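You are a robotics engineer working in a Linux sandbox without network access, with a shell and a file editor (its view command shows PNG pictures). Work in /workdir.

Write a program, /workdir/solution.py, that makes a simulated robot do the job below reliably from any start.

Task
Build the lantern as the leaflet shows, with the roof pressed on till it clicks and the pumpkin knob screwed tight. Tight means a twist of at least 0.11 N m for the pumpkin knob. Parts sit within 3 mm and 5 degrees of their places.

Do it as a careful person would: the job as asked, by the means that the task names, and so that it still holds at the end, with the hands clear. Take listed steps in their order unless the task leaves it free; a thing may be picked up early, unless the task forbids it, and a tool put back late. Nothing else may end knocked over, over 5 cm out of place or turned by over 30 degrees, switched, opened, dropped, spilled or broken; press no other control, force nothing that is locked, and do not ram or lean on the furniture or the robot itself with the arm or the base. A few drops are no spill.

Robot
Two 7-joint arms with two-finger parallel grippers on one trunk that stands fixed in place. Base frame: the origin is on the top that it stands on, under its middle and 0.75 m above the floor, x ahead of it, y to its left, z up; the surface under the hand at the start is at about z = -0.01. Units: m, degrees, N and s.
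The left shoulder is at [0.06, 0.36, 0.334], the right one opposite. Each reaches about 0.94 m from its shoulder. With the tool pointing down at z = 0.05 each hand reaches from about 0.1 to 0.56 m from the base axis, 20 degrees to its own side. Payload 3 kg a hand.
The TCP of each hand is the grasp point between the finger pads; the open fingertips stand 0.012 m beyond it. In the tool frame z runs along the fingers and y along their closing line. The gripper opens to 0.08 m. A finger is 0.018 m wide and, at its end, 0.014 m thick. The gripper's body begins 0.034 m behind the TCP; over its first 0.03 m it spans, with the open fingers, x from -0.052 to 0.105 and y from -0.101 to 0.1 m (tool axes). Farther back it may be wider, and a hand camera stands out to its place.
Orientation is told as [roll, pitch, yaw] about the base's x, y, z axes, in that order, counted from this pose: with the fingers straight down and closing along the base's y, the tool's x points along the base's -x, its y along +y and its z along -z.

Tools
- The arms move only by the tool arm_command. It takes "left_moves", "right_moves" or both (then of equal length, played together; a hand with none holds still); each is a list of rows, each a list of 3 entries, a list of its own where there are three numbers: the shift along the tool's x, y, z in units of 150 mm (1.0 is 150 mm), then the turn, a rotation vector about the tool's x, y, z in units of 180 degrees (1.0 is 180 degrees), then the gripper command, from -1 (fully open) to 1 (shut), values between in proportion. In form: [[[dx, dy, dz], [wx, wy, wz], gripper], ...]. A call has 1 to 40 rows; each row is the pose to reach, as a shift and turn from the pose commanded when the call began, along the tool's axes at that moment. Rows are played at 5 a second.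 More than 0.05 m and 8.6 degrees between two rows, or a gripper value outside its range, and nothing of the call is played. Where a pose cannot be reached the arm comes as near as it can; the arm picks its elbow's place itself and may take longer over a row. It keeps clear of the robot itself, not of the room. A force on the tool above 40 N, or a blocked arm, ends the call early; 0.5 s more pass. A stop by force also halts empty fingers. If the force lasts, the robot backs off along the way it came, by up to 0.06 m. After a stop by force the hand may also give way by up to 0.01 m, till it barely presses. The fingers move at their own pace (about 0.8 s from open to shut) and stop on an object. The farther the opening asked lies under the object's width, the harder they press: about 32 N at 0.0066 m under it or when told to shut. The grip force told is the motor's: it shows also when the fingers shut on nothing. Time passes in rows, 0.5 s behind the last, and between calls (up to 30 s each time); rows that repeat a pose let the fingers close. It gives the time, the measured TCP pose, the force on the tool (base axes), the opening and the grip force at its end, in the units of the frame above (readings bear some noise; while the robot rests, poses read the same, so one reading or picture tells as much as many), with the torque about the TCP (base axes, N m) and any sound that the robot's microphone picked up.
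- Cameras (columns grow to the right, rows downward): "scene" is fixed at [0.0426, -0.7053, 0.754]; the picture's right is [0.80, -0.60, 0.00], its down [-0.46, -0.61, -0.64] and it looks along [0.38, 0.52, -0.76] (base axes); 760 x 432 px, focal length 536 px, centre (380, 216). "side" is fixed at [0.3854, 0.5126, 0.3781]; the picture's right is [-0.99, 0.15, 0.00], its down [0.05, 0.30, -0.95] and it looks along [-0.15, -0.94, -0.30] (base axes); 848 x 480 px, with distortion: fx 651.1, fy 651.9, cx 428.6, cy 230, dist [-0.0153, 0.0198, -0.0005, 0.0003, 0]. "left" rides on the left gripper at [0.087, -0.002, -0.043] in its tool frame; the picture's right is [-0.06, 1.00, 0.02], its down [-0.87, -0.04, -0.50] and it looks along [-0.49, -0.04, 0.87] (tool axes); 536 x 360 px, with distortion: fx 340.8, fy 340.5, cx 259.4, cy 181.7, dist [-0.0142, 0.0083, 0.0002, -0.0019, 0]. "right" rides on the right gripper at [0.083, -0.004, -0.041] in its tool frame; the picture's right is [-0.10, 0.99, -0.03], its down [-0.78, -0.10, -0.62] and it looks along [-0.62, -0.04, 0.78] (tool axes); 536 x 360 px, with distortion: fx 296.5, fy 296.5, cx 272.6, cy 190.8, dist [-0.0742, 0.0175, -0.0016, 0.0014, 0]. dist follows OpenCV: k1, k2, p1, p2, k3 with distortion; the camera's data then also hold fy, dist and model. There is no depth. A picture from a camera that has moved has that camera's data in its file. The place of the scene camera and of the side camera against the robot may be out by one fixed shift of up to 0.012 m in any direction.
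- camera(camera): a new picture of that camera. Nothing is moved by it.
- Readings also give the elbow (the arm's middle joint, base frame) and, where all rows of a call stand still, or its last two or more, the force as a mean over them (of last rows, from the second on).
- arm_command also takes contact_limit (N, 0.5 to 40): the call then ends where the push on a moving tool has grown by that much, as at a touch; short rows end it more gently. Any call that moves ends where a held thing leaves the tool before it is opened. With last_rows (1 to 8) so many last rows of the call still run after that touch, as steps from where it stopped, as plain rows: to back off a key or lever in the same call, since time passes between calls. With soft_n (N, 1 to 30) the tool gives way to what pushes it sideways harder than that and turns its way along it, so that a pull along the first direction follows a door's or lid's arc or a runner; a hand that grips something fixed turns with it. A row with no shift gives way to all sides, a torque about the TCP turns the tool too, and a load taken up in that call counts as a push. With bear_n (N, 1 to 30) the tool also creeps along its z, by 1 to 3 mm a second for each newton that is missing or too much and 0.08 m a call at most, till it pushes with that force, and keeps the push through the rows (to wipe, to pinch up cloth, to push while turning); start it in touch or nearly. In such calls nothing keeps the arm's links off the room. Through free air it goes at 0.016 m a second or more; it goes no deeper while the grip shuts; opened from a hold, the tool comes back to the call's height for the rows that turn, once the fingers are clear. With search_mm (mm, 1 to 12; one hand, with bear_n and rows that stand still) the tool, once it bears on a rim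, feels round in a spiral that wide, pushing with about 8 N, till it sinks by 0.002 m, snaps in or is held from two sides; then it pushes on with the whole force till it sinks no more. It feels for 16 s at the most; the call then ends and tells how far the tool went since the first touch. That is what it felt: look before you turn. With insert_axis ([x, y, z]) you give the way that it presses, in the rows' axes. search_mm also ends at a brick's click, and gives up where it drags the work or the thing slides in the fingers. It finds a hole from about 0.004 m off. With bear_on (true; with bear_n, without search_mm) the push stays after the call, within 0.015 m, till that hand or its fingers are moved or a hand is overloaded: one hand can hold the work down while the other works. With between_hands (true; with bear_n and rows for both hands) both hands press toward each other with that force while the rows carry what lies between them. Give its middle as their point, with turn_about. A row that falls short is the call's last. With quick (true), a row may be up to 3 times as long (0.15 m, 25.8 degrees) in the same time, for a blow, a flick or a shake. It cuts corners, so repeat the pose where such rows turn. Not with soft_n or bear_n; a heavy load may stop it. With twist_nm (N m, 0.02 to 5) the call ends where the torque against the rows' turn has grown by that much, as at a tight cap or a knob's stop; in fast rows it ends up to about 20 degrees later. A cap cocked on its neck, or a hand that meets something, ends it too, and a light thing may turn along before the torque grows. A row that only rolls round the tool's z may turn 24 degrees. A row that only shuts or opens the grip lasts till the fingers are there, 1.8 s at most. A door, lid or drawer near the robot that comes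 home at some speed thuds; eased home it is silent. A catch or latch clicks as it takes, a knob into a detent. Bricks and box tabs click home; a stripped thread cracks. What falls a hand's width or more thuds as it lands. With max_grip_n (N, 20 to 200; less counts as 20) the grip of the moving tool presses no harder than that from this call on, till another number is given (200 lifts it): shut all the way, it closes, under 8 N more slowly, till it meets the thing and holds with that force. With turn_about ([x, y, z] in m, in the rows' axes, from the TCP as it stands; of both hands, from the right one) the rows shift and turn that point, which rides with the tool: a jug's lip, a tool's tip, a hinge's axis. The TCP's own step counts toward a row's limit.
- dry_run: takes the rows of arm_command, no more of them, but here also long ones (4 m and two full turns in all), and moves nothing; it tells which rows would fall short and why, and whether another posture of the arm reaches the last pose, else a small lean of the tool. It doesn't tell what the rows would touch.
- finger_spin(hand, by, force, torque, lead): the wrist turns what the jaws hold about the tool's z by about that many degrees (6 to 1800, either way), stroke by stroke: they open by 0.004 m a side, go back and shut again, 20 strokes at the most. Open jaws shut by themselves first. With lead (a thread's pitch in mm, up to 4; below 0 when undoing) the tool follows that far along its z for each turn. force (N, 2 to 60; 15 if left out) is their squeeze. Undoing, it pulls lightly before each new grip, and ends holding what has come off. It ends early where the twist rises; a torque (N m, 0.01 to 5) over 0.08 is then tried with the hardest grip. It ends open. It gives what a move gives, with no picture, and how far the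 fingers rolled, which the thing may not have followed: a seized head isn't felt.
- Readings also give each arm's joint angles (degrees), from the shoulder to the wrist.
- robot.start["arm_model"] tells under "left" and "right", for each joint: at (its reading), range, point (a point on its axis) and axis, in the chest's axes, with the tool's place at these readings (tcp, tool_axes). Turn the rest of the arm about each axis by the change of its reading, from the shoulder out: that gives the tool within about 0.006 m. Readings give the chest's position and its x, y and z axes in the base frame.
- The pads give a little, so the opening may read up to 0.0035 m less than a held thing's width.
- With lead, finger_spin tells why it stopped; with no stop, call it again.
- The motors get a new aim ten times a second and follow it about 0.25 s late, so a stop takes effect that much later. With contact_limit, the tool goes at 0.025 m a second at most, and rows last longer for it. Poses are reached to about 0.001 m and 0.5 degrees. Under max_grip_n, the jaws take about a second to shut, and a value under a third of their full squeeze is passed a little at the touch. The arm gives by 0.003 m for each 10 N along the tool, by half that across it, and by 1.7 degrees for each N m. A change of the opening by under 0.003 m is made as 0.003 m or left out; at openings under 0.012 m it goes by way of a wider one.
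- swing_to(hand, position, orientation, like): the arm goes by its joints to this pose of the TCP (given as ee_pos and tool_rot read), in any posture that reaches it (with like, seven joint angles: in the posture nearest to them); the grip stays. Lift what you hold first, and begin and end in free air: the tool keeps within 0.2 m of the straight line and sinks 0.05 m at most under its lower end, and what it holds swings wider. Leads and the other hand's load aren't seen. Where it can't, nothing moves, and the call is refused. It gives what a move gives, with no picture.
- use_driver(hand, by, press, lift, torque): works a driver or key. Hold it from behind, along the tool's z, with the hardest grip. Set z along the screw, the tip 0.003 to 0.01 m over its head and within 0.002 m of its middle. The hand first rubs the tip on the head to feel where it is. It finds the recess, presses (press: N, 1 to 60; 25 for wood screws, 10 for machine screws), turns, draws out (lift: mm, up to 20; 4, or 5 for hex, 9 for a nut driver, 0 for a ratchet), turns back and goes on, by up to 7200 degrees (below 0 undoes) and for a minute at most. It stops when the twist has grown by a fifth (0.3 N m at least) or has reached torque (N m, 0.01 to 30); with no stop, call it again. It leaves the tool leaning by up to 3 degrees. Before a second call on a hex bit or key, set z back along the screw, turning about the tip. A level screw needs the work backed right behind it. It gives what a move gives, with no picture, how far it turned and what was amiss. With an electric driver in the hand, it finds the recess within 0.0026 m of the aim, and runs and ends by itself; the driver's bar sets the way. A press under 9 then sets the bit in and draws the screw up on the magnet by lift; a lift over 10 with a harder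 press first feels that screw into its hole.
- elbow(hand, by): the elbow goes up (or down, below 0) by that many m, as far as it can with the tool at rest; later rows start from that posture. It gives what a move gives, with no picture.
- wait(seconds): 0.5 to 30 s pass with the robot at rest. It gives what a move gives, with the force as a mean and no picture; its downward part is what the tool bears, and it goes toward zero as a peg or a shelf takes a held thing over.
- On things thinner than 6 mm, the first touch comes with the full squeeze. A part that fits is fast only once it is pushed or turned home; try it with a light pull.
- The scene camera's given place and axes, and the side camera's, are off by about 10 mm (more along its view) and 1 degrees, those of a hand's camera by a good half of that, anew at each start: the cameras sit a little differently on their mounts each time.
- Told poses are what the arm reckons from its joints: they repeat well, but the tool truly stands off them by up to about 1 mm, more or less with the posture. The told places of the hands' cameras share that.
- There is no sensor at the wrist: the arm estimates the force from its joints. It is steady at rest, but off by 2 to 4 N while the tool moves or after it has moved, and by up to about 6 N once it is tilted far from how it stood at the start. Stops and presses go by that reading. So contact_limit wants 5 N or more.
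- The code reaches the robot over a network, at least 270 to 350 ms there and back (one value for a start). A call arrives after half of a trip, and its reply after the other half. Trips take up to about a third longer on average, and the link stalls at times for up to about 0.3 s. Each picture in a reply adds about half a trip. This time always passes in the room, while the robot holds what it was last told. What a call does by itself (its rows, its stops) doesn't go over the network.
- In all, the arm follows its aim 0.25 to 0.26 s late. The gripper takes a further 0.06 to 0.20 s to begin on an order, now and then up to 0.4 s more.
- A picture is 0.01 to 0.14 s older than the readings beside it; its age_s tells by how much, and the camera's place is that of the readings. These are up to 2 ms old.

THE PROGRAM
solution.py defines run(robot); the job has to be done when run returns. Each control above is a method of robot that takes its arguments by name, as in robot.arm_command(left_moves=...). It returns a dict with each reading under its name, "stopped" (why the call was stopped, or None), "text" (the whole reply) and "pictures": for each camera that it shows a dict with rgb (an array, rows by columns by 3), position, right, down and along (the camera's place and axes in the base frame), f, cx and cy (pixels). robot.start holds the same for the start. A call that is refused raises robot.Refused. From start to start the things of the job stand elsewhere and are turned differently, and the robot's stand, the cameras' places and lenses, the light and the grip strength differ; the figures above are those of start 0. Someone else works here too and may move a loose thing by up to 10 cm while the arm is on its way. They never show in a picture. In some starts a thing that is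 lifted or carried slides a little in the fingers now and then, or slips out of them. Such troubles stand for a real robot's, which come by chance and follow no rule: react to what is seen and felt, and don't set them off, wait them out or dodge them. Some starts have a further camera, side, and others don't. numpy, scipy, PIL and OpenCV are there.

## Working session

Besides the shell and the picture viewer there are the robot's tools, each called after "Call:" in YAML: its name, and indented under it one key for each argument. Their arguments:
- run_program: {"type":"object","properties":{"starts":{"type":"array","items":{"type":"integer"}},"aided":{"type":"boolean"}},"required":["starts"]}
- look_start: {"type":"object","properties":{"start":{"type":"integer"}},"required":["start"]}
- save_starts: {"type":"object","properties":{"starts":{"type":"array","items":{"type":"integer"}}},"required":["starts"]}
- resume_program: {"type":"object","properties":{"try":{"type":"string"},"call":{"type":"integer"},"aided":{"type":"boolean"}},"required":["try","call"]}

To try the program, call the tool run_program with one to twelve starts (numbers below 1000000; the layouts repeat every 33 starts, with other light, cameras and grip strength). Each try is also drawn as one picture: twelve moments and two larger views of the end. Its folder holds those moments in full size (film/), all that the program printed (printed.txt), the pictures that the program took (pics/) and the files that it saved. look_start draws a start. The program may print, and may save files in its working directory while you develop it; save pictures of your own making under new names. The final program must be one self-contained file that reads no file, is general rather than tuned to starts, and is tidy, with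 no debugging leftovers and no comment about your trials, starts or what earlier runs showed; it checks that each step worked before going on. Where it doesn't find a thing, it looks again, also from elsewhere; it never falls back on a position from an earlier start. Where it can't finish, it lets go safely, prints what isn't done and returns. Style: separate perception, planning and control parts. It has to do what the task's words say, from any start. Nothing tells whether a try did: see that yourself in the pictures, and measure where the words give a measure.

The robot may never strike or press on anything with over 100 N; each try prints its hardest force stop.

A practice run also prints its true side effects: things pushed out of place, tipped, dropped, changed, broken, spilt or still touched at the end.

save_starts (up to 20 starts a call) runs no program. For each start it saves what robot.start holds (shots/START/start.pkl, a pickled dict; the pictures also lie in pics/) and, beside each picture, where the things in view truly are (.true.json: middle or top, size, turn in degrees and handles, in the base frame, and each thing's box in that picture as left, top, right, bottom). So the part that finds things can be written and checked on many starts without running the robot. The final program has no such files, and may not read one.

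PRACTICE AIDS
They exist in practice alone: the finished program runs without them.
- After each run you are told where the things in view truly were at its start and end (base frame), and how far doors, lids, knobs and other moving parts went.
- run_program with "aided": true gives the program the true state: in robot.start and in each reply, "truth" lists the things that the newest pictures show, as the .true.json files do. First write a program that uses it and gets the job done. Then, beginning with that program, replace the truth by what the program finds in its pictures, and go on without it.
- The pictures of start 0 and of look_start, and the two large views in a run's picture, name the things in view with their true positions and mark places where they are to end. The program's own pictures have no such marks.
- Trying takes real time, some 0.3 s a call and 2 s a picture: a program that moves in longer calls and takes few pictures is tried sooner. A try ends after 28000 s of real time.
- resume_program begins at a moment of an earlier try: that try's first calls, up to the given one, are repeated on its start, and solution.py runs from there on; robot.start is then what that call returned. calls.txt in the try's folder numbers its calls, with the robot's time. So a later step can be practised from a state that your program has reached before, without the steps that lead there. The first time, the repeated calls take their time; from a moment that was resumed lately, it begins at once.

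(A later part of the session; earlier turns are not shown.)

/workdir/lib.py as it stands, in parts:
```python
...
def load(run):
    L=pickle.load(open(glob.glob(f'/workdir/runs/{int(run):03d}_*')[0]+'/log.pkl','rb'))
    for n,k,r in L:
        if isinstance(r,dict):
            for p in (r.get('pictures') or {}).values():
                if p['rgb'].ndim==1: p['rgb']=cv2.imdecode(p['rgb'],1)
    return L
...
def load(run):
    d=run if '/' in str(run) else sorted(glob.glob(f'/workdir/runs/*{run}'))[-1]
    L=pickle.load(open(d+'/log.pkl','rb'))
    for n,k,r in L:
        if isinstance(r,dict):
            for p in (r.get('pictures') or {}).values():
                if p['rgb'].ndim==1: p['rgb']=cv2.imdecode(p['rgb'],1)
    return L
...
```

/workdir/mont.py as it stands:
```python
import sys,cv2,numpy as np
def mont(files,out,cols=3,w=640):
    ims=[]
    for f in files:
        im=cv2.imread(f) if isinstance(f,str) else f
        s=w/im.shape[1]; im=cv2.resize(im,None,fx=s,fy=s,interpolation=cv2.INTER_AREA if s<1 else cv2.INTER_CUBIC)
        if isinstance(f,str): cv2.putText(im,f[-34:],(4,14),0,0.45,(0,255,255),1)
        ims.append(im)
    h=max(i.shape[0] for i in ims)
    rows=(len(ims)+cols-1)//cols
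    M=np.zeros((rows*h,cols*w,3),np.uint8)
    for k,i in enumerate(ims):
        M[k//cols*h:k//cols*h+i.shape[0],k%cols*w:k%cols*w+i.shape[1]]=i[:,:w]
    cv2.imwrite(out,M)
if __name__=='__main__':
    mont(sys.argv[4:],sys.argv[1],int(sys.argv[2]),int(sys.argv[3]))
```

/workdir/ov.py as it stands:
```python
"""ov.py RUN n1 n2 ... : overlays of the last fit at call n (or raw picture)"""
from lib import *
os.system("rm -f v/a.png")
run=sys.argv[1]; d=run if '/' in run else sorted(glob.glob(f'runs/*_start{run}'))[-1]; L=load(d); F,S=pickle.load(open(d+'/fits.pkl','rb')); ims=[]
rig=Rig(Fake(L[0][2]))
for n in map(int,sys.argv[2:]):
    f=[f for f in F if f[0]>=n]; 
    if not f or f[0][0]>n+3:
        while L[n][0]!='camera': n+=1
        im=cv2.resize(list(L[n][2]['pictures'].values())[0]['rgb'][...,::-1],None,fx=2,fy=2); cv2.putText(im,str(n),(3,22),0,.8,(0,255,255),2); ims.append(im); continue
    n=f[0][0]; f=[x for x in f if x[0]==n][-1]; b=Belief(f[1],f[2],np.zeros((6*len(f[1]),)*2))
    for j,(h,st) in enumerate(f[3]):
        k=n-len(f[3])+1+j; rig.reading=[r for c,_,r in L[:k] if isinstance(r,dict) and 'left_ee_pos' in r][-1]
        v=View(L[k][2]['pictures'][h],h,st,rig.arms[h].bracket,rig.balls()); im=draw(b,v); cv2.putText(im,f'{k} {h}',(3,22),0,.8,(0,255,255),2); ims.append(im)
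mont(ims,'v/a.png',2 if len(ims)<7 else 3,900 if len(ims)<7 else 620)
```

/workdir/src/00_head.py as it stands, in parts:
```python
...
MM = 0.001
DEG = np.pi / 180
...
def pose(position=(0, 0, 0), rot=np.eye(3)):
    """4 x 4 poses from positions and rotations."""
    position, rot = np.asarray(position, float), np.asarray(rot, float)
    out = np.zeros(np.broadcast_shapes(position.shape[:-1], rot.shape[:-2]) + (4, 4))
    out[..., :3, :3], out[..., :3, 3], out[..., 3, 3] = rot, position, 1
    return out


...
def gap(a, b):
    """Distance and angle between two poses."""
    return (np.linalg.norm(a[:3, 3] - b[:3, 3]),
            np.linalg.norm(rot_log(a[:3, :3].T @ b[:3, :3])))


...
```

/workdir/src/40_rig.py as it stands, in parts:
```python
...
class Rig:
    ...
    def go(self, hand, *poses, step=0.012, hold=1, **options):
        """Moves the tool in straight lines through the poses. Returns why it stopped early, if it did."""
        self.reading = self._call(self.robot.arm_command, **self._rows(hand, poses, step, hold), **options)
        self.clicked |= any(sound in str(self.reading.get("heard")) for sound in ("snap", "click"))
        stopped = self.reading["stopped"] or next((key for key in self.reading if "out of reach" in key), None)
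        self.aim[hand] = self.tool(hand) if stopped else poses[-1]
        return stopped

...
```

Call:
run_program:
  starts: [14,15,16,17,18,19,20,21,22,23,24,25]
  aided: true

```text
start 14: the program ran to its end; ended at 407 s after 253 calls; force stops 0; side effects: none; picture: runs/026_start14/film.png
truly, at the start (base frame, m): lantern frame middle [0.21, -0.252, 0.041], turned 44.0 degrees; battery candle middle [0.195, -0.062, 0.031], turned 79.0 degrees; orange pane middle [0.37, 0.016, 0.04], turned -111.0 degrees; green pane middle [0.324, 0.034, 0.04], turned -111.0 degrees; purple pane middle [0.281, 0.051, 0.04], turned -111.0 degrees; yellow pane middle [0.409, 0.001, 0.04], turned -111.0 degrees; lantern roof middle [0.385, -0.28, 0.026], turned -12.0 degrees; pumpkin knob middle [0.362, -0.066, 0.01], turned 91.0 degrees; skeleton arm middle [0.32, -0.498, 0.091], turned -83.0 degrees; skeleton arm middle [0.276, -0.503, 0.091], turned -83.0 degrees; skeleton leaflet middle [0.544, -0.63, 0.128], turned -84.0 degrees; lantern leaflet middle [0.608, -0.143, 0.128], turned -82.0 degrees; limb holder middle [0.276, -0.507, 0.03], turned -83.0 degrees; skeleton leg middle [0.203, -0.54, 0.04], turned -83.0 degrees; skeleton leg middle [0.197, -0.492, 0.04], turned -83.0 degrees; stone tomb middle [0.274, -0.651, 0.085], turned -64.0 degrees
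truly, at the end (base frame, m): lantern frame middle [0.21, -0.252, 0.041], turned 44.0 degrees; battery candle middle [0.209, -0.253, 0.045], turned 35.0 degrees; orange pane middle [0.37, 0.016, 0.04], turned -111.0 degrees; green pane middle [0.243, -0.287, 0.048], turned -136.0 degrees; purple pane middle [0.244, -0.218, 0.048], turned -46.0 degrees; yellow pane middle [0.176, -0.218, 0.048], turned -136.0 degrees; lantern roof middle [0.385, -0.28, 0.026], turned -12.0 degrees; pumpkin knob middle [0.362, -0.066, 0.01], turned 91.0 degrees; skeleton arm middle [0.276, -0.503, 0.091], turned -83.0 degrees; skeleton arm middle [0.32, -0.498, 0.091], turned -83.0 degrees; skeleton leg middle [0.197, -0.492, 0.04], turned -83.0 degrees; limb holder middle [0.276, -0.507, 0.03], turned -83.0 degrees; skeleton leg middle [0.203, -0.54, 0.04], turned -83.0 degrees; pane holder middle [0.347, 0.025, 0.004], turned -111.0 degrees; skull middle [0.042, -0.538, 0.018], turned -85.0 degrees; lantern leaflet middle [0.608, -0.143, 0.128], turned -82.0 degrees

start 15: the program ran to its end; ended at 1297 s after 798 calls; force stops 0; side effects: none; picture: runs/026_start15/film.png
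truly, at the start (base frame, m): lantern frame middle [0.337, -0.322, 0.039], turned -60.0 degrees; battery candle middle [0.06, -0.554, 0.029], turned 178.0 degrees; orange pane middle [0.246, -0.174, 0.038], turned 86.0 degrees; green pane middle [0.296, -0.177, 0.038], turned 86.0 degrees; purple pane middle [0.337, -0.18, 0.038], turned -94.0 degrees; yellow pane middle [0.2, -0.171, 0.038], turned -94.0 degrees; lantern roof middle [0.267, -0.527, 0.024], turned -86.0 degrees; pumpkin knob middle [0.18, -0.257, 0.008], turned 144.0 degrees; skeleton arm middle [0.216, -0.678, 0.089], turned -94.0 degrees; skeleton arm middle [0.172, -0.675, 0.089], turned -94.0 degrees; lantern leaflet middle [0.576, -0.218, 0.126], turned -98.0 degrees; thumb knob middle [0.46, -0.005, 0.013], turned 72.0 degrees; limb holder middle [0.171, -0.679, 0.028], turned -94.0 degrees; skeleton leaflet middle [0.39, -0.822, 0.126], turned -87.0 degrees; green spider leg middle [0.365, 0.046, 0.026], turned -94.0 degrees; sweet dish middle [0.471, 0.129, 0.008], turned 55.0 degrees
truly, at the end (base frame, m): lantern frame middle [0.335, -0.323, 0.039], turned -63.0 degrees; battery candle middle [0.335, -0.323, 0.043], turned -66.0 degrees; orange pane middle [0.292, -0.344, 0.046], turned 117.0 degrees; green pane middle [0.357, -0.366, 0.046], turned 27.0 degrees; purple pane middle [0.378, -0.301, 0.046], turned -63.0 degrees; yellow pane middle [0.313, -0.28, 0.046], turned -153.0 degrees; lantern roof middle [0.335, -0.323, 0.109], turned 117.0 degrees; pumpkin knob middle [0.335, -0.323, 0.146], turned -174.0 degrees; pane holder middle [0.27, -0.176, 0.002], turned -94.0 degrees; lantern leaflet middle [0.576, -0.218, 0.126], turned -98.0 degrees; skeleton arm middle [0.216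, -0.678, 0.089], turned -94.0 degrees; skeleton arm middle [0.172, -0.675, 0.089], turned -94.0 degrees; thumb knob middle [0.46, -0.005, 0.013], turned 72.0 degrees; skeleton leaflet middle [0.39, -0.822, 0.126], turned -87.0 degrees; green spider leg middle [0.365, 0.046, 0.026], turned -94.0 degrees; green spider leg middle [0.324, 0.049, 0.026], turned -94.0 degrees

start 16: the program ran to its end; ended at 758 s after 425 calls; force stops 0; side effects: none; picture: runs/026_start16/film.png
truly, at the start (base frame, m): lantern frame middle [0.248, -0.222, 0.04], turned -66.0 degrees; battery candle middle [0.07, -0.231, 0.029], turned -66.0 degrees; orange pane middle [0.151, 0.012, 0.038], turned 83.0 degrees; green pane middle [0.197, 0.007, 0.038], turned -97.0 degrees; purple pane middle [0.288, -0.005, 0.038], turned -97.0 degrees; yellow pane middle [0.247, 0.0, 0.038], turned 83.0 degrees; lantern roof middle [0.307, -0.422, 0.025], turned -9.0 degrees; pumpkin knob middle [0.139, -0.474, 0.008], turned 54.0 degrees; skeleton arm middle [0.192, -0.564, 0.089], turned -96.0 degrees; skeleton arm middle [0.148, -0.56, 0.089], turned -96.0 degrees; lantern leaflet middle [0.524, -0.28, 0.126], turned -96.0 degrees; limb holder middle [0.147, -0.564, 0.029], turned -96.0 degrees; thumb knob middle [0.463, 0.047, 0.013], turned 72.0 degrees; skeleton leaflet middle [0.319, -0.76, 0.126], turned -104.0 degrees; skeleton leg middle [0.073, -0.532, 0.038], turned -96.0 degrees; skeleton leg middle [0.068, -0.579, 0.038], turned -96.0 degrees
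truly, at the end (base frame, m): lantern frame middle [0.248, -0.222, 0.04], turned -66.0 degrees; battery candle middle [0.247, -0.222, 0.043], turned -147.0 degrees; orange pane middle [0.204, -0.242, 0.046], turned 115.0 degrees; green pane middle [0.267, -0.266, 0.046], turned -156.0 degrees; purple pane middle [0.291, -0.203, 0.046], turned -66.0 degrees; yellow pane middle [0.228, -0.178, 0.046], turned 24.0 degrees; lantern roof middle [0.248, -0.222, 0.11], turned -156.0 degrees; pumpkin knob middle [0.139, -0.474, 0.008], turned 54.0 degrees; thumb knob middle [0.463, 0.047, 0.013], turned 72.0 degrees; lantern leaflet middle [0.524, -0.28, 0.126], turned -96.0 degrees; pane holder middle [0.222, 0.004, 0.003], turned -97.0 degrees; green spider leg middle [0.365, 0.155, 0.026], turned -96.0 degrees; green spider leg middle [0.323, 0.16, 0.026], turned -96.0 degrees; green spider leg middle [0.281, 0.164, 0.026], turned -96.0 degrees; skeleton arm middle [0.192, -0.564, 0.089], turned -96.0 degrees; skeleton arm middle [0.148, -0.56, 0.089], turned -96.0 degrees

start 17: the program ran to its end; ended at 1088 s after 664 calls; force stops 0; side effects: none; picture: runs/026_start17/film.png
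truly, at the start (base frame, m): lantern frame middle [0.305, -0.522, 0.042], turned 17.0 degrees; battery candle middle [0.122, -0.562, 0.031], turned -174.0 degrees; orange pane middle [0.362, -0.355, 0.04], turned 52.0 degrees; green pane middle [0.289, -0.299, 0.04], turned -128.0 degrees; purple pane middle [0.253, -0.271, 0.04], turned -128.0 degrees; yellow pane middle [0.329, -0.33, 0.04], turned 52.0 degrees; lantern roof middle [0.352, -0.727, 0.027], turned 178.0 degrees; pumpkin knob middle [0.143, -0.731, 0.01], turned -103.0 degrees; skeleton leg middle [0.142, -0.836, 0.04], turned -90.0 degrees; spider leaflet middle [0.617, 0.092, 0.128], turned -90.0 degrees; skeleton arm middle [0.219, -0.855, 0.091], turned -90.0 degrees; skeleton leg middle [0.142, -0.884, 0.04], turned -90.0 degrees; skull middle [0.023, -0.807, 0.018], turned -139.0 degrees; skeleton arm middle [0.263, -0.855, 0.091], turned -90.0 degrees; limb holder middle [0.219, -0.859, 0.031], turned -90.0 degrees; sweet dish middle [0.453, -0.088, 0.01], turned 96.0 degrees
truly, at the end (base frame, m): lantern frame middle [0.306, -0.521, 0.042], turned 10.0 degrees; battery candle middle [0.305, -0.52, 0.045], turned -179.0 degrees; orange pane middle [0.258, -0.529, 0.048], turned -80.0 degrees; green pane middle [0.314, -0.568, 0.048], turned -170.0 degrees; purple pane middle [0.353, -0.512, 0.048], turned 100.0 degrees; yellow pane middle [0.297, -0.474, 0.048], turned 10.0 degrees; lantern roof middle [0.306, -0.521, 0.112], turned -80.0 degrees; pumpkin knob middle [0.306, -0.521, 0.148], turned 26.0 degrees; pane holder middle [0.309, -0.314, 0.005], turned -127.0 degrees; green spider leg middle [0.231, -0.121, 0.028], turned -90.0 degrees; green spider leg middle [0.273, -0.121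, 0.028], turned -90.0 degrees; green spider leg middle [0.315, -0.121, 0.028], turned -90.0 degrees; green spider leg middle [0.357, -0.121, 0.028], turned -90.0 degrees; lantern leaflet middle [0.582, -0.459, 0.128], turned -90.0 degrees; green leg holder middle [0.294, -0.093, 0.008], turned -90.0 degrees; thumb knob middle [0.462, -0.215, 0.015], turned 92.0 degrees

start 18: the program ran to its end; ended at 975 s after 620 calls; force stops 0; side effects: none; picture: runs/026_start18/film.png
truly, at the start (base frame, m): lantern frame middle [0.309, -0.186, 0.044], turned -4.0 degrees; battery candle middle [0.149, -0.157, 0.033], turned 30.0 degrees; orange pane middle [0.325, -0.399, 0.042], turned -163.0 degrees; green pane middle [0.296, -0.307, 0.042], turned -163.0 degrees; purple pane middle [0.31, -0.351, 0.042], turned -163.0 degrees; yellow pane middle [0.337, -0.439, 0.042], turned -163.0 degrees; lantern roof middle [0.138, -0.019, 0.029], turned 180.0 degrees; pumpkin knob middle [0.084, -0.139, 0.012], turned 165.0 degrees; lantern leaflet middle [0.521, -0.171, 0.13], turned -95.0 degrees; skeleton leaflet middle [0.369, -0.664, 0.13], turned -135.0 degrees; pane holder middle [0.317, -0.375, 0.007], turned -163.0 degrees; thumb knob middle [0.358, 0.067, 0.017], turned 86.0 degrees; skeleton arm middle [0.179, -0.548, 0.093], turned -91.0 degrees; skeleton arm middle [0.135, -0.547, 0.093], turned -91.0 degrees; limb holder middle [0.134, -0.551, 0.033], turned -91.0 degrees; sweet dish middle [0.395, 0.223, 0.012], turned 89.0 degrees
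truly, at the end (base frame, m): lantern frame middle [0.309, -0.185, 0.044], turned -13.0 degrees; battery candle middle [0.309, -0.186, 0.047], turned 32.0 degrees; orange pane middle [0.262, -0.174, 0.05], turned -103.0 degrees; green pane middle [0.298, -0.232, 0.05], turned 167.0 degrees; purple pane middle [0.356, -0.196, 0.05], turned -103.0 degrees; yellow pane middle [0.32, -0.138, 0.05], turned 167.0 degrees; lantern roof middle [0.309, -0.185, 0.114], turned -103.0 degrees; pumpkin knob middle [0.309, -0.185, 0.151], turned -88.0 degrees; lantern leaflet middle [0.521, -0.171, 0.13], turned -95.0 degrees; pane holder middle [0.317, -0.375, 0.007], turned -162.0 degrees; thumb knob middle [0.358, 0.067, 0.017], turned 86.0 degrees; skeleton leg middle [0.058, -0.525, 0.042], turned -91.0 degrees; skeleton arm middle [0.135, -0.547, 0.093], turned -91.0 degrees; skeleton arm middle [0.179, -0.548, 0.093], turned -91.0 degrees; green spider leg middle [0.292, 0.183, 0.03], turned -91.0 degrees; green spider leg middle [0.25, 0.184, 0.03], turned -91.0 degrees

start 19: the program ran to its end; ended at 595 s after 353 calls; force stops 0; side effects: none; picture: runs/026_start19/film.png
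truly, at the start (base frame, m): lantern frame middle [0.231, -0.222, 0.036], turned -97.0 degrees; battery candle middle [0.423, -0.181, 0.026], turned -11.0 degrees; orange pane middle [0.403, -0.408, 0.035], turned 90.0 degrees; green pane middle [0.311, -0.408, 0.035], turned -90.0 degrees; purple pane middle [0.265, -0.408, 0.035], turned -90.0 degrees; yellow pane middle [0.361, -0.408, 0.035], turned 90.0 degrees; lantern roof middle [0.322, 0.003, 0.021], turned -97.0 degrees; pumpkin knob middle [0.193, -0.483, 0.005], turned -41.0 degrees; lantern leaflet middle [0.585, -0.198, 0.123], turned -96.0 degrees; skeleton arm middle [0.242, -0.575, 0.086], turned -92.0 degrees; skeleton arm middle [0.198, -0.574, 0.086], turned -92.0 degrees; thumb knob middle [0.448, 0.065, 0.01], turned 120.0 degrees; pane holder middle [0.336, -0.408, -0.001], turned -90.0 degrees; skeleton leaflet middle [0.446, -0.767, 0.123], turned -73.0 degrees; limb holder middle [0.198, -0.578, 0.025], turned -92.0 degrees; skeleton leg middle [0.122, -0.552, 0.035], turned -92.0 degrees
truly, at the end (base frame, m): lantern frame middle [0.231, -0.222, 0.036], turned -97.0 degrees; battery candle middle [0.231, -0.223, 0.04], turned -77.0 degrees; orange pane middle [0.332, -0.208, -0.001], turned 77.0 degrees; green pane middle [0.226, -0.269, 0.043], turned 173.0 degrees; purple pane middle [0.279, -0.228, 0.043], turned -96.0 degrees; yellow pane middle [0.237, -0.174, 0.043], turned -7.0 degrees; lantern roof middle [0.322, 0.003, 0.021], turned -97.0 degrees; pumpkin knob middle [0.193, -0.483, 0.005], turned -41.0 degrees; lantern leaflet middle [0.585, -0.198, 0.123], turned -96.0 degrees; pane holder middle [0.336, -0.408, -0.001], turned -90.0 degrees; skeleton arm middle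 [0.242, -0.575, 0.086], turned -92.0 degrees; thumb knob middle [0.448, 0.065, 0.01], turned 120.0 degrees; skeleton arm middle [0.198, -0.574, 0.086], turned -92.0 degrees

start 20: the program ran to its end; ended at 77 s after 64 calls; force stops 0; side effects: none; picture: runs/026_start20/film.png
truly, at the start (base frame, m): lantern frame middle [0.301, -0.258, 0.045], turned -101.0 degrees; battery candle middle [0.266, -0.371, 0.035], turned 13.0 degrees; orange pane middle [0.159, -0.047, 0.044], turned 76.0 degrees; green pane middle [0.293, -0.08, 0.044], turned -104.0 degrees; purple pane middle [0.204, -0.058, 0.044], turned -104.0 degrees; yellow pane middle [0.253, -0.07, 0.044], turned 76.0 degrees; lantern roof middle [0.292, -0.474, 0.03], turned -86.0 degrees; pumpkin knob middle [0.077, -0.473, 0.014], turned -33.0 degrees; skeleton arm middle [0.266, -0.631, 0.095], turned -83.0 degrees; skeleton arm middle [0.223, -0.636, 0.095], turned -83.0 degrees; skeleton leaflet middle [0.483, -0.738, 0.132], turned -97.0 degrees; limb holder middle [0.223, -0.64, 0.034], turned -83.0 degrees; thumb knob middle [0.317, 0.028, 0.019], turned 137.0 degrees; lantern leaflet middle [0.559, -0.286, 0.132], turned -89.0 degrees; skeleton leg middle [0.144, -0.626, 0.044], turned -83.0 degrees; sweet dish middle [0.37, 0.163, 0.014], turned 97.0 degrees
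truly, at the end (base frame, m): lantern frame middle [0.301, -0.258, 0.045], turned -101.0 degrees; battery candle middle [0.266, -0.371, 0.035], turned 13.0 degrees; orange pane middle [0.159, -0.047, 0.044], turned 76.0 degrees; green pane middle [0.293, -0.08, 0.044], turned -104.0 degrees; purple pane middle [0.204, -0.058, 0.044], turned -104.0 degrees; yellow pane middle [0.253, -0.07, 0.044], turned 76.0 degrees; lantern roof middle [0.292, -0.474, 0.03], turned -86.0 degrees; pumpkin knob middle [0.077, -0.473, 0.014], turned -33.0 degrees; green spider leg middle [0.149, 0.094, 0.032], turned -83.0 degrees; skeleton leg middle [0.149, -0.673, 0.044], turned -83.0 degrees; skeleton arm middle [0.223, -0.636, 0.095], turned -83.0 degrees; skeleton leg middle [0.144, -0.626, 0.044], turned -83.0 degrees; green spider leg middle [0.191, 0.099, 0.032], turned -83.0 degrees; green spider leg middle [0.233, 0.104, 0.032], turned -83.0 degrees; green spider leg middle [0.274, 0.109, 0.032], turned -83.0 degrees; skull middle [0.059, -0.73, 0.022], turned -113.0 degrees

start 21: the program ran to its end; ended at 371 s after 226 calls; force stops 0; side effects: spider knob was pushed out of place; picture: runs/026_start21/film.png
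truly, at the start (base frame, m): lantern frame middle [0.4, -0.092, 0.043], turned -34.0 degrees; battery candle middle [0.201, -0.065, 0.032], turned -17.0 degrees; orange pane middle [0.25, 0.057, 0.041], turned 119.0 degrees; green pane middle [0.29, 0.079, 0.041], turned -61.0 degrees; purple pane middle [0.371, 0.124, 0.041], turned -61.0 degrees; yellow pane middle [0.334, 0.103, 0.041], turned 119.0 degrees; lantern roof middle [0.346, -0.308, 0.028], turned -38.0 degrees; pumpkin knob middle [0.173, -0.215, 0.011], turned -123.0 degrees; lantern leaflet middle [0.596, -0.094, 0.129], turned -92.0 degrees; skeleton leaflet middle [0.491, -0.634, 0.129], turned -119.0 degrees; skeleton arm middle [0.277, -0.468, 0.092], turned -89.0 degrees; thumb knob middle [0.463, 0.198, 0.016], turned 100.0 degrees; skeleton arm middle [0.233, -0.469, 0.092], turned -89.0 degrees; limb holder middle [0.233, -0.473, 0.032], turned -89.0 degrees; spider leaflet middle [0.617, 0.484, 0.129], turned -89.0 degrees
truly, at the end (base frame, m): lantern frame middle [0.4, -0.092, 0.043], turned -34.0 degrees; battery candle middle [0.4, -0.092, 0.046], turned 25.0 degrees; orange pane middle [0.25, 0.057, 0.041], turned 119.0 degrees; green pane middle [0.29, 0.079, 0.041], turned -61.0 degrees; purple pane middle [0.421, 0.207, -0.002], turned -11.0 degrees; yellow pane middle [0.36, -0.065, 0.049], turned 56.0 degrees; lantern roof middle [0.346, -0.308, 0.028], turned -38.0 degrees; pumpkin knob middle [0.173, -0.215, 0.011], turned -123.0 degrees; green spider leg middle [0.319, 0.266, 0.029], turned -89.0 degrees; green spider leg middle [0.361, 0.267, 0.029], turned -89.0 degrees; green spider leg middle [0.277, 0.266, 0.029], turned -89.0 degrees; green spider leg middle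 [0.235, 0.265, 0.029], turned -89.0 degrees; green leg holder middle [0.297, 0.294, 0.009], turned -89.0 degrees; pane holder middle [0.312, 0.091, 0.006], turned -61.0 degrees; thumb knob middle [0.492, 0.21, 0.016], turned 46.0 degrees; sweet dish middle [0.459, 0.337, 0.011], turned 74.0 degrees

start 22: the program ran to its end; ended at 1479 s after 904 calls; force stops 0; side effects: none; picture: runs/026_start22/film.png
truly, at the start (base frame, m): lantern frame middle [0.243, -0.134, 0.039], turned -178.0 degrees; battery candle middle [0.325, -0.278, 0.029], turned 94.0 degrees; orange pane middle [0.383, -0.221, 0.038], turned 169.0 degrees; green pane middle [0.41, -0.085, 0.038], turned -11.0 degrees; purple pane middle [0.392, -0.175, 0.038], turned -11.0 degrees; yellow pane middle [0.402, -0.126, 0.038], turned 169.0 degrees; lantern roof middle [0.215, 0.029, 0.024], turned -177.0 degrees; pumpkin knob middle [0.201, -0.319, 0.008], turned -16.0 degrees; lantern leaflet middle [0.615, -0.047, 0.126], turned -93.0 degrees; skeleton leaflet middle [0.482, -0.631, 0.126], turned -94.0 degrees; skeleton arm middle [0.284, -0.475, 0.089], turned -88.0 degrees; skeleton arm middle [0.24, -0.477, 0.089], turned -88.0 degrees; limb holder middle [0.24, -0.481, 0.028], turned -88.0 degrees; pane holder middle [0.397, -0.151, 0.002], turned -11.0 degrees; skeleton leg middle [0.162, -0.459, 0.038], turned -88.0 degrees; skeleton leg middle [0.164, -0.507, 0.038], turned -88.0 degrees
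truly, at the end (base frame, m): lantern frame middle [0.244, -0.133, 0.039], turned 170.0 degrees; battery candle middle [0.244, -0.134, 0.043], turned -95.0 degrees; orange pane middle [0.196, -0.125, 0.046], turned -100.0 degrees; green pane middle [0.236, -0.181, 0.046], turned 170.0 degrees; purple pane middle [0.291, -0.141, 0.046], turned 80.0 degrees; yellow pane middle [0.252, -0.086, 0.046], turned -10.0 degrees; lantern roof middle [0.244, -0.133, 0.109], turned 170.0 degrees; pumpkin knob middle [0.244, -0.133, 0.146], turned -146.0 degrees; skeleton arm middle [0.284, -0.475, 0.089], turned -88.0 degrees; pane holder middle [0.397, -0.151, 0.002], turned -11.0 degrees; skeleton arm middle [0.24, -0.477, 0.089], turned -88.0 degrees; limb holder middle [0.24, -0.481, 0.028], turned -88.0 degrees; skeleton leg middle [0.162, -0.459, 0.038], turned -88.0 degrees; skeleton leg middle [0.164, -0.507, 0.038], turned -88.0 degrees; skeleton leaflet middle [0.482, -0.631, 0.126], turned -94.0 degrees; lantern leaflet middle [0.615, -0.047, 0.126], turned -93.0 degrees

start 23: the program ran to its end; ended at 1306 s after 768 calls; force stops 0; side effects: none; picture: runs/026_start23/film.png
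truly, at the start (base frame, m): lantern frame middle [0.318, -0.426, 0.042], turned 106.0 degrees; battery candle middle [0.018, -0.531, 0.032], turned -27.0 degrees; orange pane middle [0.344, -0.224, 0.041], turned 75.0 degrees; green pane middle [0.255, -0.201, 0.041], turned -105.0 degrees; purple pane middle [0.21, -0.189, 0.041], turned -105.0 degrees; yellow pane middle [0.303, -0.213, 0.041], turned 75.0 degrees; lantern roof middle [0.285, -0.593, 0.027], turned -90.0 degrees; pumpkin knob middle [0.1, -0.634, 0.011], turned 52.0 degrees; lantern leaflet middle [0.525, -0.427, 0.129], turned -97.0 degrees; spider leaflet middle [0.553, 0.118, 0.129], turned -83.0 degrees; sweet dish middle [0.406, -0.025, 0.011], turned 94.0 degrees; skeleton arm middle [0.189, -0.805, 0.092], turned -92.0 degrees; thumb knob middle [0.341, -0.136, 0.016], turned 93.0 degrees; green spider leg middle [0.307, -0.074, 0.029], turned -92.0 degrees; skeleton arm middle [0.145, -0.804, 0.092], turned -92.0 degrees; green spider leg middle [0.265, -0.073, 0.029], turned -92.0 degrees
truly, at the end (base frame, m): lantern frame middle [0.322, -0.397, 0.042], turned 94.0 degrees; battery candle middle [0.322, -0.398, 0.046], turned 66.0 degrees; orange pane middle [0.274, -0.401, 0.049], turned -86.0 degrees; green pane middle [0.325, -0.445, 0.049], turned -176.0 degrees; purple pane middle [0.369, -0.394, 0.049], turned -86.0 degrees; yellow pane middle [0.318, -0.349, 0.049], turned 4.0 degrees; lantern roof middle [0.322, -0.397, 0.113], turned -86.0 degrees; pumpkin knob middle [0.322, -0.397, 0.149], turned 78.0 degrees; lantern leaflet middle [0.525, -0.427, 0.129], turned -97.0 degrees; skeleton arm middle [0.145, -0.804, 0.092], turned -92.0 degrees; skeleton arm middle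 [0.189, -0.805, 0.092], turned -92.0 degrees; skeleton leg middle [0.068, -0.781, 0.041], turned -92.0 degrees; pane holder middle [0.279, -0.207, 0.005], turned -105.0 degrees; limb holder middle [0.144, -0.807, 0.031], turned -92.0 degrees; skeleton leg middle [0.067, -0.829, 0.041], turned -92.0 degrees; thumb knob middle [0.341, -0.136, 0.016], turned 93.0 degrees

start 24: the program ran to its end; ended at 222 s after 140 calls; force stops 0; side effects: none; picture: runs/026_start24/film.png
truly, at the start (base frame, m): lantern frame middle [0.277, -0.111, 0.044], turned -94.0 degrees; battery candle middle [0.18, -0.289, 0.033], turned 2.0 degrees; orange pane middle [0.361, -0.301, 0.042], turned -81.0 degrees; green pane middle [0.309, -0.31, 0.042], turned -81.0 degrees; purple pane middle [0.263, -0.317, 0.042], turned -81.0 degrees; yellow pane middle [0.4, -0.295, 0.042], turned -81.0 degrees; lantern roof middle [0.203, 0.057, 0.029], turned 95.0 degrees; pumpkin knob middle [0.256, -0.426, 0.012], turned 169.0 degrees; skeleton leaflet middle [0.428, -0.633, 0.13], turned -111.0 degrees; skeleton arm middle [0.221, -0.494, 0.093], turned -94.0 degrees; skeleton arm middle [0.177, -0.49, 0.093], turned -94.0 degrees; lantern leaflet middle [0.589, -0.147, 0.13], turned -89.0 degrees; limb holder middle [0.176, -0.494, 0.033], turned -94.0 degrees; skeleton leg middle [0.098, -0.512, 0.042], turned -94.0 degrees; skeleton leg middle [0.102, -0.465, 0.042], turned -94.0 degrees; pane holder middle [0.334, -0.306, 0.007], turned -81.0 degrees
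truly, at the end (base frame, m): lantern frame middle [0.277, -0.111, 0.044], turned -94.0 degrees; battery candle middle [0.277, -0.112, 0.047], turned -48.0 degrees; orange pane middle [0.361, -0.301, 0.042], turned -81.0 degrees; green pane middle [0.309, -0.31, 0.042], turned -81.0 degrees; purple pane middle [0.263, -0.317, 0.042], turned -81.0 degrees; yellow pane middle [0.4, -0.295, 0.042], turned -81.0 degrees; lantern roof middle [0.203, 0.057, 0.029], turned 95.0 degrees; pumpkin knob middle [0.256, -0.426, 0.012], turned 169.0 degrees; pane holder middle [0.334, -0.306, 0.007], turned -81.0 degrees; skeleton arm middle [0.221, -0.494, 0.093], turned -94.0 degrees; skeleton arm middle [0.177, -0.49, 0.093], turned -94.0 degrees; limb holder middle [0.176, -0.494, 0.033], turned -94.0 degrees; skeleton leg middle [0.102, -0.465, 0.042], turned -94.0 degrees; skeleton leg middle [0.098, -0.512, 0.042], turned -94.0 degrees; lantern leaflet middle [0.589, -0.147, 0.13], turned -89.0 degrees; skeleton leaflet middle [0.428, -0.633, 0.13], turned -111.0 degrees

start 25: the program ran to its end; ended at 1177 s after 739 calls; force stops 0; side effects: none; picture: runs/026_start25/film.png
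truly, at the start (base frame, m): lantern frame middle [0.339, -0.249, 0.038], turned 168.0 degrees; battery candle middle [0.229, -0.331, 0.027], turned -124.0 degrees; orange pane middle [0.355, -0.514, 0.036], turned -5.0 degrees; green pane middle [0.368, -0.376, 0.036], turned 175.0 degrees; purple pane middle [0.364, -0.422, 0.036], turned 175.0 degrees; yellow pane middle [0.359, -0.472, 0.036], turned -5.0 degrees; lantern roof middle [0.349, -0.099, 0.023], turned -97.0 degrees; pumpkin knob middle [0.11, -0.25, 0.006], turned 106.0 degrees; skeleton arm middle [0.2, -0.627, 0.087], turned -97.0 degrees; pane holder middle [0.361, -0.447, 0.001], turned 175.0 degrees; skeleton arm middle [0.156, -0.622, 0.087], turned -97.0 degrees; lantern leaflet middle [0.587, -0.277, 0.124], turned -91.0 degrees; limb holder middle [0.155, -0.626, 0.027], turned -97.0 degrees; thumb knob middle [0.47, 0.027, 0.011], turned 34.0 degrees; skeleton leaflet middle [0.383, -0.808, 0.124], turned -144.0 degrees; sweet dish middle [0.485, 0.122, 0.006], turned 83.0 degrees
truly, at the end (base frame, m): lantern frame middle [0.341, -0.248, 0.038], turned 163.0 degrees; battery candle middle [0.341, -0.248, 0.041], turned -51.0 degrees; orange pane middle [0.327, -0.294, 0.044], turned -17.0 degrees; green pane middle [0.387, -0.261, 0.044], turned -107.0 degrees; purple pane middle [0.354, -0.202, 0.044], turned 163.0 degrees; yellow pane middle [0.295, -0.234, 0.044], turned 73.0 degrees; lantern roof middle [0.341, -0.248, 0.108], turned -107.0 degrees; pumpkin knob middle [0.341, -0.248, 0.145], turned -30.0 degrees; pane holder middle [0.361, -0.447, 0.001], turned 175.0 degrees; lantern leaflet middle [0.587, -0.277, 0.124], turned -91.0 degrees; skeleton arm middle [0.2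, -0.627, 0.087], turned -97.0 degrees; skeleton arm middle [0.156, -0.622, 0.087], turned -97.0 degrees; limb holder middle [0.155, -0.626, 0.027], turned -97.0 degrees; thumb knob middle [0.47, 0.027, 0.011], turned 34.0 degrees; green spider leg middle [0.378, 0.091, 0.024], turned -97.0 degrees; green spider leg middle [0.337, 0.096, 0.024], turned -97.0 degrees
```

```bash
cd /workdir && ./dg | sed "s/Done: \[.*'knob'\]/ALL/" | cut -c1-700
```

```text
start14 [candle@67] ref@82 [yellow@121] [purple@169] [green@214] [orange@253] !neither hand can get the orange pane to its seat@253 !neither hand can get the orange pane to its seat@253 Done: ['candle', 'yellow pane', 'purple pane', 'green pane']@253
start15 [candle@66] ref@83 [yellow@134] [purple@196] [green@255] [orange@307] [roof@351] ~'snap'}@435 [knob@441] !the frame was not where it had been@494 ALL@798
start16 [candle@67] !the candle was not where it had been@100 [yellow@129] [purple@190] [green@239] [orange@282] [roof@342] ~'snap'}@419 [knob@425] !neither hand can get the knob to its seat@425 !neither hand can get the knob to its seat@425 Done: ['candle', 'yellow pane', 'purple pane', 'green pane', 'orange pane', 'roof']@425
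start17 [candle@68] [yellow@104] [purple@166] [green@228] [orange@278] [roof@331] ~'snap'}@376 [knob@382] ALL@664
start18 [candle@67] [yellow@103] [purple@144] ref@159 [green@199] [orange@250] [roof@299] ~'snap'}@348 [knob@354] ref@377 ALL@620
start19 [candle@67] [yellow@124] [purple@183] [green@235] [orange@285] <the held thing left the tool@302> !a swing fell short: stopped (left hand): the held thing left the tool; the commanded pose is now the measured@302 SLIP orange pane [-222.  192.  118.]@308 !the orange pane slipped out of the fingers@308 !the orange pane was not where it had been@321 !the orange pane was not where it had been@332 !the orange pane was not where it had been@343 !the orange pane was not where it had been@353 Done: ['candle', 'yellow pane', 'purple pane', 'green pane']@353
start20 
  File "solution.py", line 2010, in build
    self.watcher.survey()
  File "solution.py", line 1679, in survey
    raise Setback("not found: " + ", ".join(missing))
<run_path>.Setback: not found: holder
start21 [candle@66] !the candle was not where it had been@90 [yellow@127] [purple@166] <the held thing left the tool@180> !a swing fell short: stopped (right hand): the held thing left the tool; the commanded pose is now the measure@180 SLIP purple pane [  54. -177.  119.]@185 !the purple pane slipped out of the fingers@185 !the purple pane was not where it had been@196 !the purple pane was not where it had been@206 !the purple pane was not where it had been@216 !the purple pane was not where it had been@226 Done: ['candle', 'yellow pane']@226
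start22 [candle@67] [yellow@107] [purple@164] [green@217] [orange@271] [roof@318] ~'snap'}@578 [knob@584] ALL@904
start23 [candle@65] ref@78 [yellow@111] [purple@154] [green@197] [orange@259] [roof@305] !the frame was not where it had been@324 ~'snap'}@385 [knob@391] !the frame was not where it had been@455 !the knob is not seated@527 ALL@768
start24 [candle@64] !the left hand cannot get at the candle that way@71 [yellow@140] !neither hand can get the yellow pane to its seat@140 !neither hand can get the yellow pane to its seat@140 Done: ['candle']@140
start25 [candle@66] [yellow@121] [purple@167] [green@226] [orange@281] [roof@341] ~'snap'}@397 [knob@403] !the left hand cannot get at the knob that way@410 !the left hand cannot get at the knob that way@415 ALL@739
```

```bash
cd /workdir && for s in 19 21; do echo == $s; ./sh $s | grep -B12 -A9 -m1 -E "left the tool" | grep -v -E "camera|update" | cut -c1-330; done; grep -l -E "SLIP|slipped|left the tool" runs/02[0-6]*/printed.txt; ./sh 20 | grep find
```

```text
== 19
  #291 dry_run left {}
  #292 go left 473.6 [0.4028,-0.3959,0.0948] [0.1,-20.0,-89.9] q [ 60  62   7  62   5  38 -31]  F [-2.8,-1.6,-1.6] 0.37 g 0.024 0.0 
  #295 go left 477.7 [0.4027,-0.406,0.0659] [0.1,-20.0,-89.9] q [ 61  68   7  55   4  39 -30]  F [-0.6,-0.9,0.5] 0.2 g 0.024 0.1 
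  #296 go left 479.1 [0.4051,-0.4058,0.0661] [0.0,-20.0,-89.9] q [ 61  69   7  54   4  40 -30]  F [-0.6,-0.7,-0.4] 0.2 g 0.024 0.0 
  #297 go left 480.8 [0.4051,-0.4058,0.0662] [0.1,-20.0,-89.9] q [ 61  69   7  54   4  40 -30]  F [-0.4,-0.9,-0.6] 0.19 g 0.0029 30.9 
  #298 go left 484.0 [0.4048,-0.3817,0.1474] [0.1,-20.0,-89.9] q [ 59  54   8  69   5  39 -31]  F [-0.7,0.5,-0.6] 0.07 g 0.0029 31.0 
STEP orange pane at 298 cpu 39
  #299 swing_to right 486.6 [0.337,-0.6907,0.5399] [-0.1,-4.9,-49.8] q [-48 -25  -2 115  -1  85   0] dq 2 F [1.9,2.0,0.6] -0.07 g 0.0799 0.1 
  #300 swing_to right 489.2 [-0.0154,-0.7844,0.5393] [0.2,-5.0,-100.2] q [-98 -25  -2 115  -1  85   1] dq 2 F [1.3,0.7,0.1] -0.14 g 0.0799 0.0 
  #301 swing_to left 491.4 [0.3665,-0.2888,0.2623] [1.1,-29.8,-81.8] q [ 54  23  11 108  11  20 -27] dq 2 F [-1.1,-1.4,0.7] 0.11 g 0.0029 31.3 
  #302 swing_to left 493.1 [0.2575,-0.257,0.2168] [0.6,-24.6,-89.8] q [ 57  18  15 122   9  17 -27] dq 10 F [-1.1,-0.8,0.9] 0.29 g 0.0 24.0 {'stopped': 'stopped (left hand): the held thing left the tool; the commanded pose is now the measured one','heard': 'thud','stopped (left hand)': 'the held thing left the tool; the commande
Setback: a swing fell short: stopped (left hand): the held thing left the tool; the commanded pose is now the measured one
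STEP orange pane at 302 cpu 39
  #303 swing_to left 494.6 [0.1825,-0.2137,0.1843] [-0.1,-20.1,-96.6] q [ 62  14  16 132  11  16 -30] dq 1 F [-2.8,-0.1,0.1] 0.27 g 0.0 24.1 
  #304 swing_to right 497.4 [-0.1595,-0.6532,0.3353] [-3.4,25.4,-110.3] q [-111  -17  -10  134  -11   88   -8] dq 3 F [0.9,0.4,0.2] 0.05 g 0.0799 0.1 
  #305 swing_to right 499.8 [-0.0453,-0.257,0.1825] [88.9,41.0,-63.1] q [-140   11  -38  161  -25   96  -59] dq 4 F [-0.3,0.9,-0.4] 0.01 g 0.0799 0.1 
SLIP orange pane [-222.  192.  118.]
  truth [{'name': 'orange pane','centre': [0.332,-0.208,-0.001],'size': [0.089,0.003,0.077],'yaw': 77.0,'tilt': 80,'foot_top_z': [-0.01,0.008]}]
== 21
  #169 swing_to right 272.1 [0.3719,0.126,0.152] [0.1,0.1,119.3] q [ 55  20   2 121  -1  39 -61] dq 2 F [-0.2,0.7,1.1] 0.04 g 0.0241 0.0 
  #172 dry_run right {}
  #173 go right 277.9 [0.3698,0.1248,0.0971] [0.0,0.1,119.2] q [ 55  26   3 122  -2  33 -60]  F [1.8,2.2,1.9] 0.25 g 0.0241 0.0 
  #176 go right 282.3 [0.3701,0.1248,0.067] [0.0,0.1,119.2] q [ 55  30   3 121  -3  30 -60]  F [1.2,2.0,0.5] 0.11 g 0.0241 0.0 
  #177 go right 283.6 [0.372,0.1254,0.0673] [0.1,0.1,119.2] q [ 54  30   3 121  -3  30 -60]  F [-0.2,1.1,0.3] 0.16 g 0.0241 0.0 
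  #178 go right 285.2 [0.372,0.1254,0.0674] [0.0,0.1,119.2] q [ 54  30   3 121  -3  30 -60]  F [-0.1,1.5,0.4] 0.17 g 0.0029 42.4 
  #179 go right 288.5 [0.3721,0.1252,0.1526] [0.0,0.1,119.1] q [ 53  19   4 121  -2  39 -60]  F [0.3,0.9,-0.8] -0.16 g 0.0029 41.7 
STEP purple pane at 179 cpu 29
  #180 swing_to right 290.2 [0.4266,0.1081,0.2102] [-7.5,4.2,131.0] q [ 50  14   2 122 -10  38 -71] dq 1 F [0.2,0.2,2.7] 0.02 g 0.0 30.7 {'stopped': 'stopped (right hand): the held thing left the tool; the commanded pose is now the measured one','heard': 'thud','stopped (right hand)': 'the held thing left the tool; the commanded
Setback: a swing fell short: stopped (right hand): the held thing left the tool; the commanded pose is now the measured one
STEP purple pane at 180 cpu 30
  #181 swing_to right 292.1 [0.427,-0.0514,0.1861] [-0.3,-0.2,145.5] q [  39    2    2  141    0   37 -106] dq 1 F [0.9,0.8,1.2] -0.14 g 0.0 31.1 
  #182 swing_to left 295.2 [0.4031,0.0963,0.2963] [-2.2,-15.7,-80.3] q [ 41 -22  -7 150  15  43 -56] dq 0 F [0.9,-0.5,-1.0] -0.05 g 0.0508 0.0 
SLIP purple pane [  54. -177.  119.]
  truth [{'name': 'purple pane','centre': [0.421,0.207,-0.002],'size': [0.089,0.003,0.077],'yaw': -11.0,'tilt': 90,'foot_top_z': [-0.003,0.0]}]
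Setback: the purple pane slipped out of the fingers
runs/022_start6/printed.txt
runs/026_start19/printed.txt
runs/026_start21/printed.txt
  find frame [0.95 0.17 0.12 0.11]
  find holder [0.05]
  find roof [0.99 0.23 0.15 0.13]
  find candle [0.89 0.48 0.46 0.36]
  find knob [0.88 0.38 0.29 0.26]
```

```bash
cd /workdir && cat > sl.py <<'E'
from lib import *
for d in sorted(glob.glob('runs/*')):
    if d[5:8]<sys.argv[1] or not os.path.exists(d+'/fits.pkl'): continue
    F,S=pickle.load(open(d+'/fits.pkl','rb')); prev=None; out=[]
    for n,P,par,vs in F:
        if 'grip' not in P: prev=None; continue
        x=[k for k in par if par[k]=='grip'][0]; g=P['grip']; a=pose() if prev is None else prev; e=gap(a,g); prev=g
        if e[0]>.003 or e[1]>3*DEG: out.append('%s@%d %s %.0f'%(x.split()[0],n,((g-a)[:3,3]/MM).round().astype(int).tolist(),e[1]/DEG))
    if out: print(d[5:],'; '.join(out[:7]),len(out))
E
python3 sl.py 023 | cut -c1-250; grep -c -E "SLIP|slipped|left the tool" runs/0[01]*/printed.txt runs/02[012]*/printed.txt | grep -v ':0'; ls runs | cut -c1-3 | uniq -c | tail -14 | tr '\n' ' '
```

```text
025_start0 candle@86 [1, 0, -2] 4 1
025_start6 candle@86 [0, 0, 0] 3; yellow@154 [3, 0, 2] 0 2
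026_start16 candle@100 [-2, 0, -4] 0; candle@111 [3, 0, 3] 1 2
026_start24 candle@88 [0, 0, 1] 4 1
026_start25 knob@437 [3, 0, -2] 0 1
runs/018_start2/printed.txt:2
runs/019_start2/printed.txt:2
runs/019_start5/printed.txt:2
runs/022_start6/printed.txt:3
      1 011      10 012       1 013       1 014       1 015       1 016       1 017       1 018       8 019       8 022       2 023       1 024      10 025      12 026 
```

```bash
cd /workdir && for f in runs/018_start2 runs/019_start2 runs/019_start5 runs/022_start6; do echo == $f; grep -v '^ *$' $f/printed.txt | grep -B2 -m1 -E "left the tool" | sed 's/arm_command/go/; s/, /,/g; s/ q \[[^]]*\]//' | cut -c1-150; done; python3 - <<'E'
import pickle
for s,n in ((19,302),(21,180)):
    L=pickle.load(open(f'/workdir/runs/026_start{s}/log.pkl','rb')); print(L[n][2]['text'][:420].replace('\n',' | '))
E
python3 ov.py 19 312 315 && cp v/a.png v/b.png && python3 ov.py 21 189 192 && python3 -c "
import cv2,numpy as np
cv2.imwrite('v/a.png',np.vstack([cv2.imread('v/b.png'),cv2.imread('v/a.png')]))"
```

```text
== runs/018_start2
  #306 go left 498.6 [0.3318,-0.3109,0.0402] [0.1,-0.2,125.1]  F [-0.6,-0.5,1.0] 0.02 g 0.0519 0.0 
  #307 go left 500.7 [0.3316,-0.3109,0.0403] [0.1,-0.2,125.1]  F [-0.9,0.1,0.7] -0.03 g 0.0348 35.5 
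  #308 go left 502.5 [0.3326,-0.3105,0.0753] [0.1,-0.1,125.1]  F [-1.1,-0.8,0.0] -0.18 g 0.0 28.0 {'stopped': 'stopped in row 5 (left hand): the held 
== runs/019_start2
  #141 go left 213.1 [0.3182,0.0208,0.0641] [0.1,0.1,-95.9]  F [-1.5,0.0,0.1] -0.08 g 0.0204 0.2 
  #142 go left 214.5 [0.3182,0.0208,0.0641] [0.2,0.1,-95.9]  F [-1.3,-0.2,0.1] -0.07 g 0.003 35.9 
  #143 go left 216.1 [0.3177,0.0208,0.1001] [0.2,0.1,-96.0]  F [0.8,-0.5,-2.3] -0.14 g 0.0 25.1 {'stopped': 'stopped in row 5 (left hand): the held th
== runs/019_start5
  #76 go left 114.1 [0.1599,-0.1193,0.0431] [0.1,0.0,-75.2]  F [-0.7,0.9,2.3] 0.1 g 0.054 0.0 
  #77 go left 115.5 [0.1599,-0.1192,0.0432] [0.0,0.0,-75.2]  F [-0.7,1.1,2.3] 0.11 g 0.0379 39.6 
  #78 go left 117.7 [0.1607,-0.1189,0.0984] [0.0,0.0,-75.2]  F [-0.8,0.5,-1.1] 0.02 g 0.0 20.1 {'stopped': 'stopped in row 8 (left hand): the held thi
== runs/022_start6
  #243 go right 414.4 [0.3374,-0.5422,0.0632] [-0.1,10.1,-93.2]  F [3.0,-0.7,0.3] 0.13 g 0.02 0.0 
  #244 go right 416.2 [0.3374,-0.5422,0.0631] [-0.1,10.1,-93.2]  F [3.0,-0.7,0.3] 0.13 g 0.003 39.5 
  #245 go right 418.0 [0.3365,-0.5465,0.1016] [-0.1,10.1,-93.2]  F [1.3,-1.0,0.8] -0.03 g 0.0 30.9 {'stopped': 'stopped in row 6 (right hand): the hel
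time: 493.1 | left_ee_pos: [0.2575, -0.257, 0.2168] | left_tool_rot: [0.6, -24.6, -89.8] | left_contact_force: [-1.1, -0.8, 0.9] | left_torque: [0.21, 0.14, 0.29] | left_gripper_width: 0.0 | left_gripper_force: 24.0 | left_joint angles: [57.2, 18.0, 15.2, 122.1, 8.9, 17.2, -26.8] | left_elbow: [0.136, 0.203, 0.61] | right_ee_pos: [-0.0146, -0.7844, 0.5393] | right_tool_rot: [0.1, -5.0, -100.2] | right_contact_force: [0.6, -0.3, -0.6] | righ
time: 290.2 | left_ee_pos: [0.4911, 0.3599, 0.5391] | left_tool_rot: [0.1, -4.9, 0.0] | left_contact_force: [0.0, -0.7, -0.3] | left_torque: [0.18, -0.17, -0.11] | left_gripper_width: 0.0508 | left_gripper_force: 0.1 | left_joint angles: [0.5, -24.9, -0.4, 114.9, -0.2, 85.1, 0.2] | left_elbow: [0.0021, 0.3611, 0.655] | right_ee_pos: [0.4266, 0.1081, 0.2102] | right_tool_rot: [-7.5, 4.2, 131.0] | right_contact_force: [0.2, 0.2, 2.7] | right_
```

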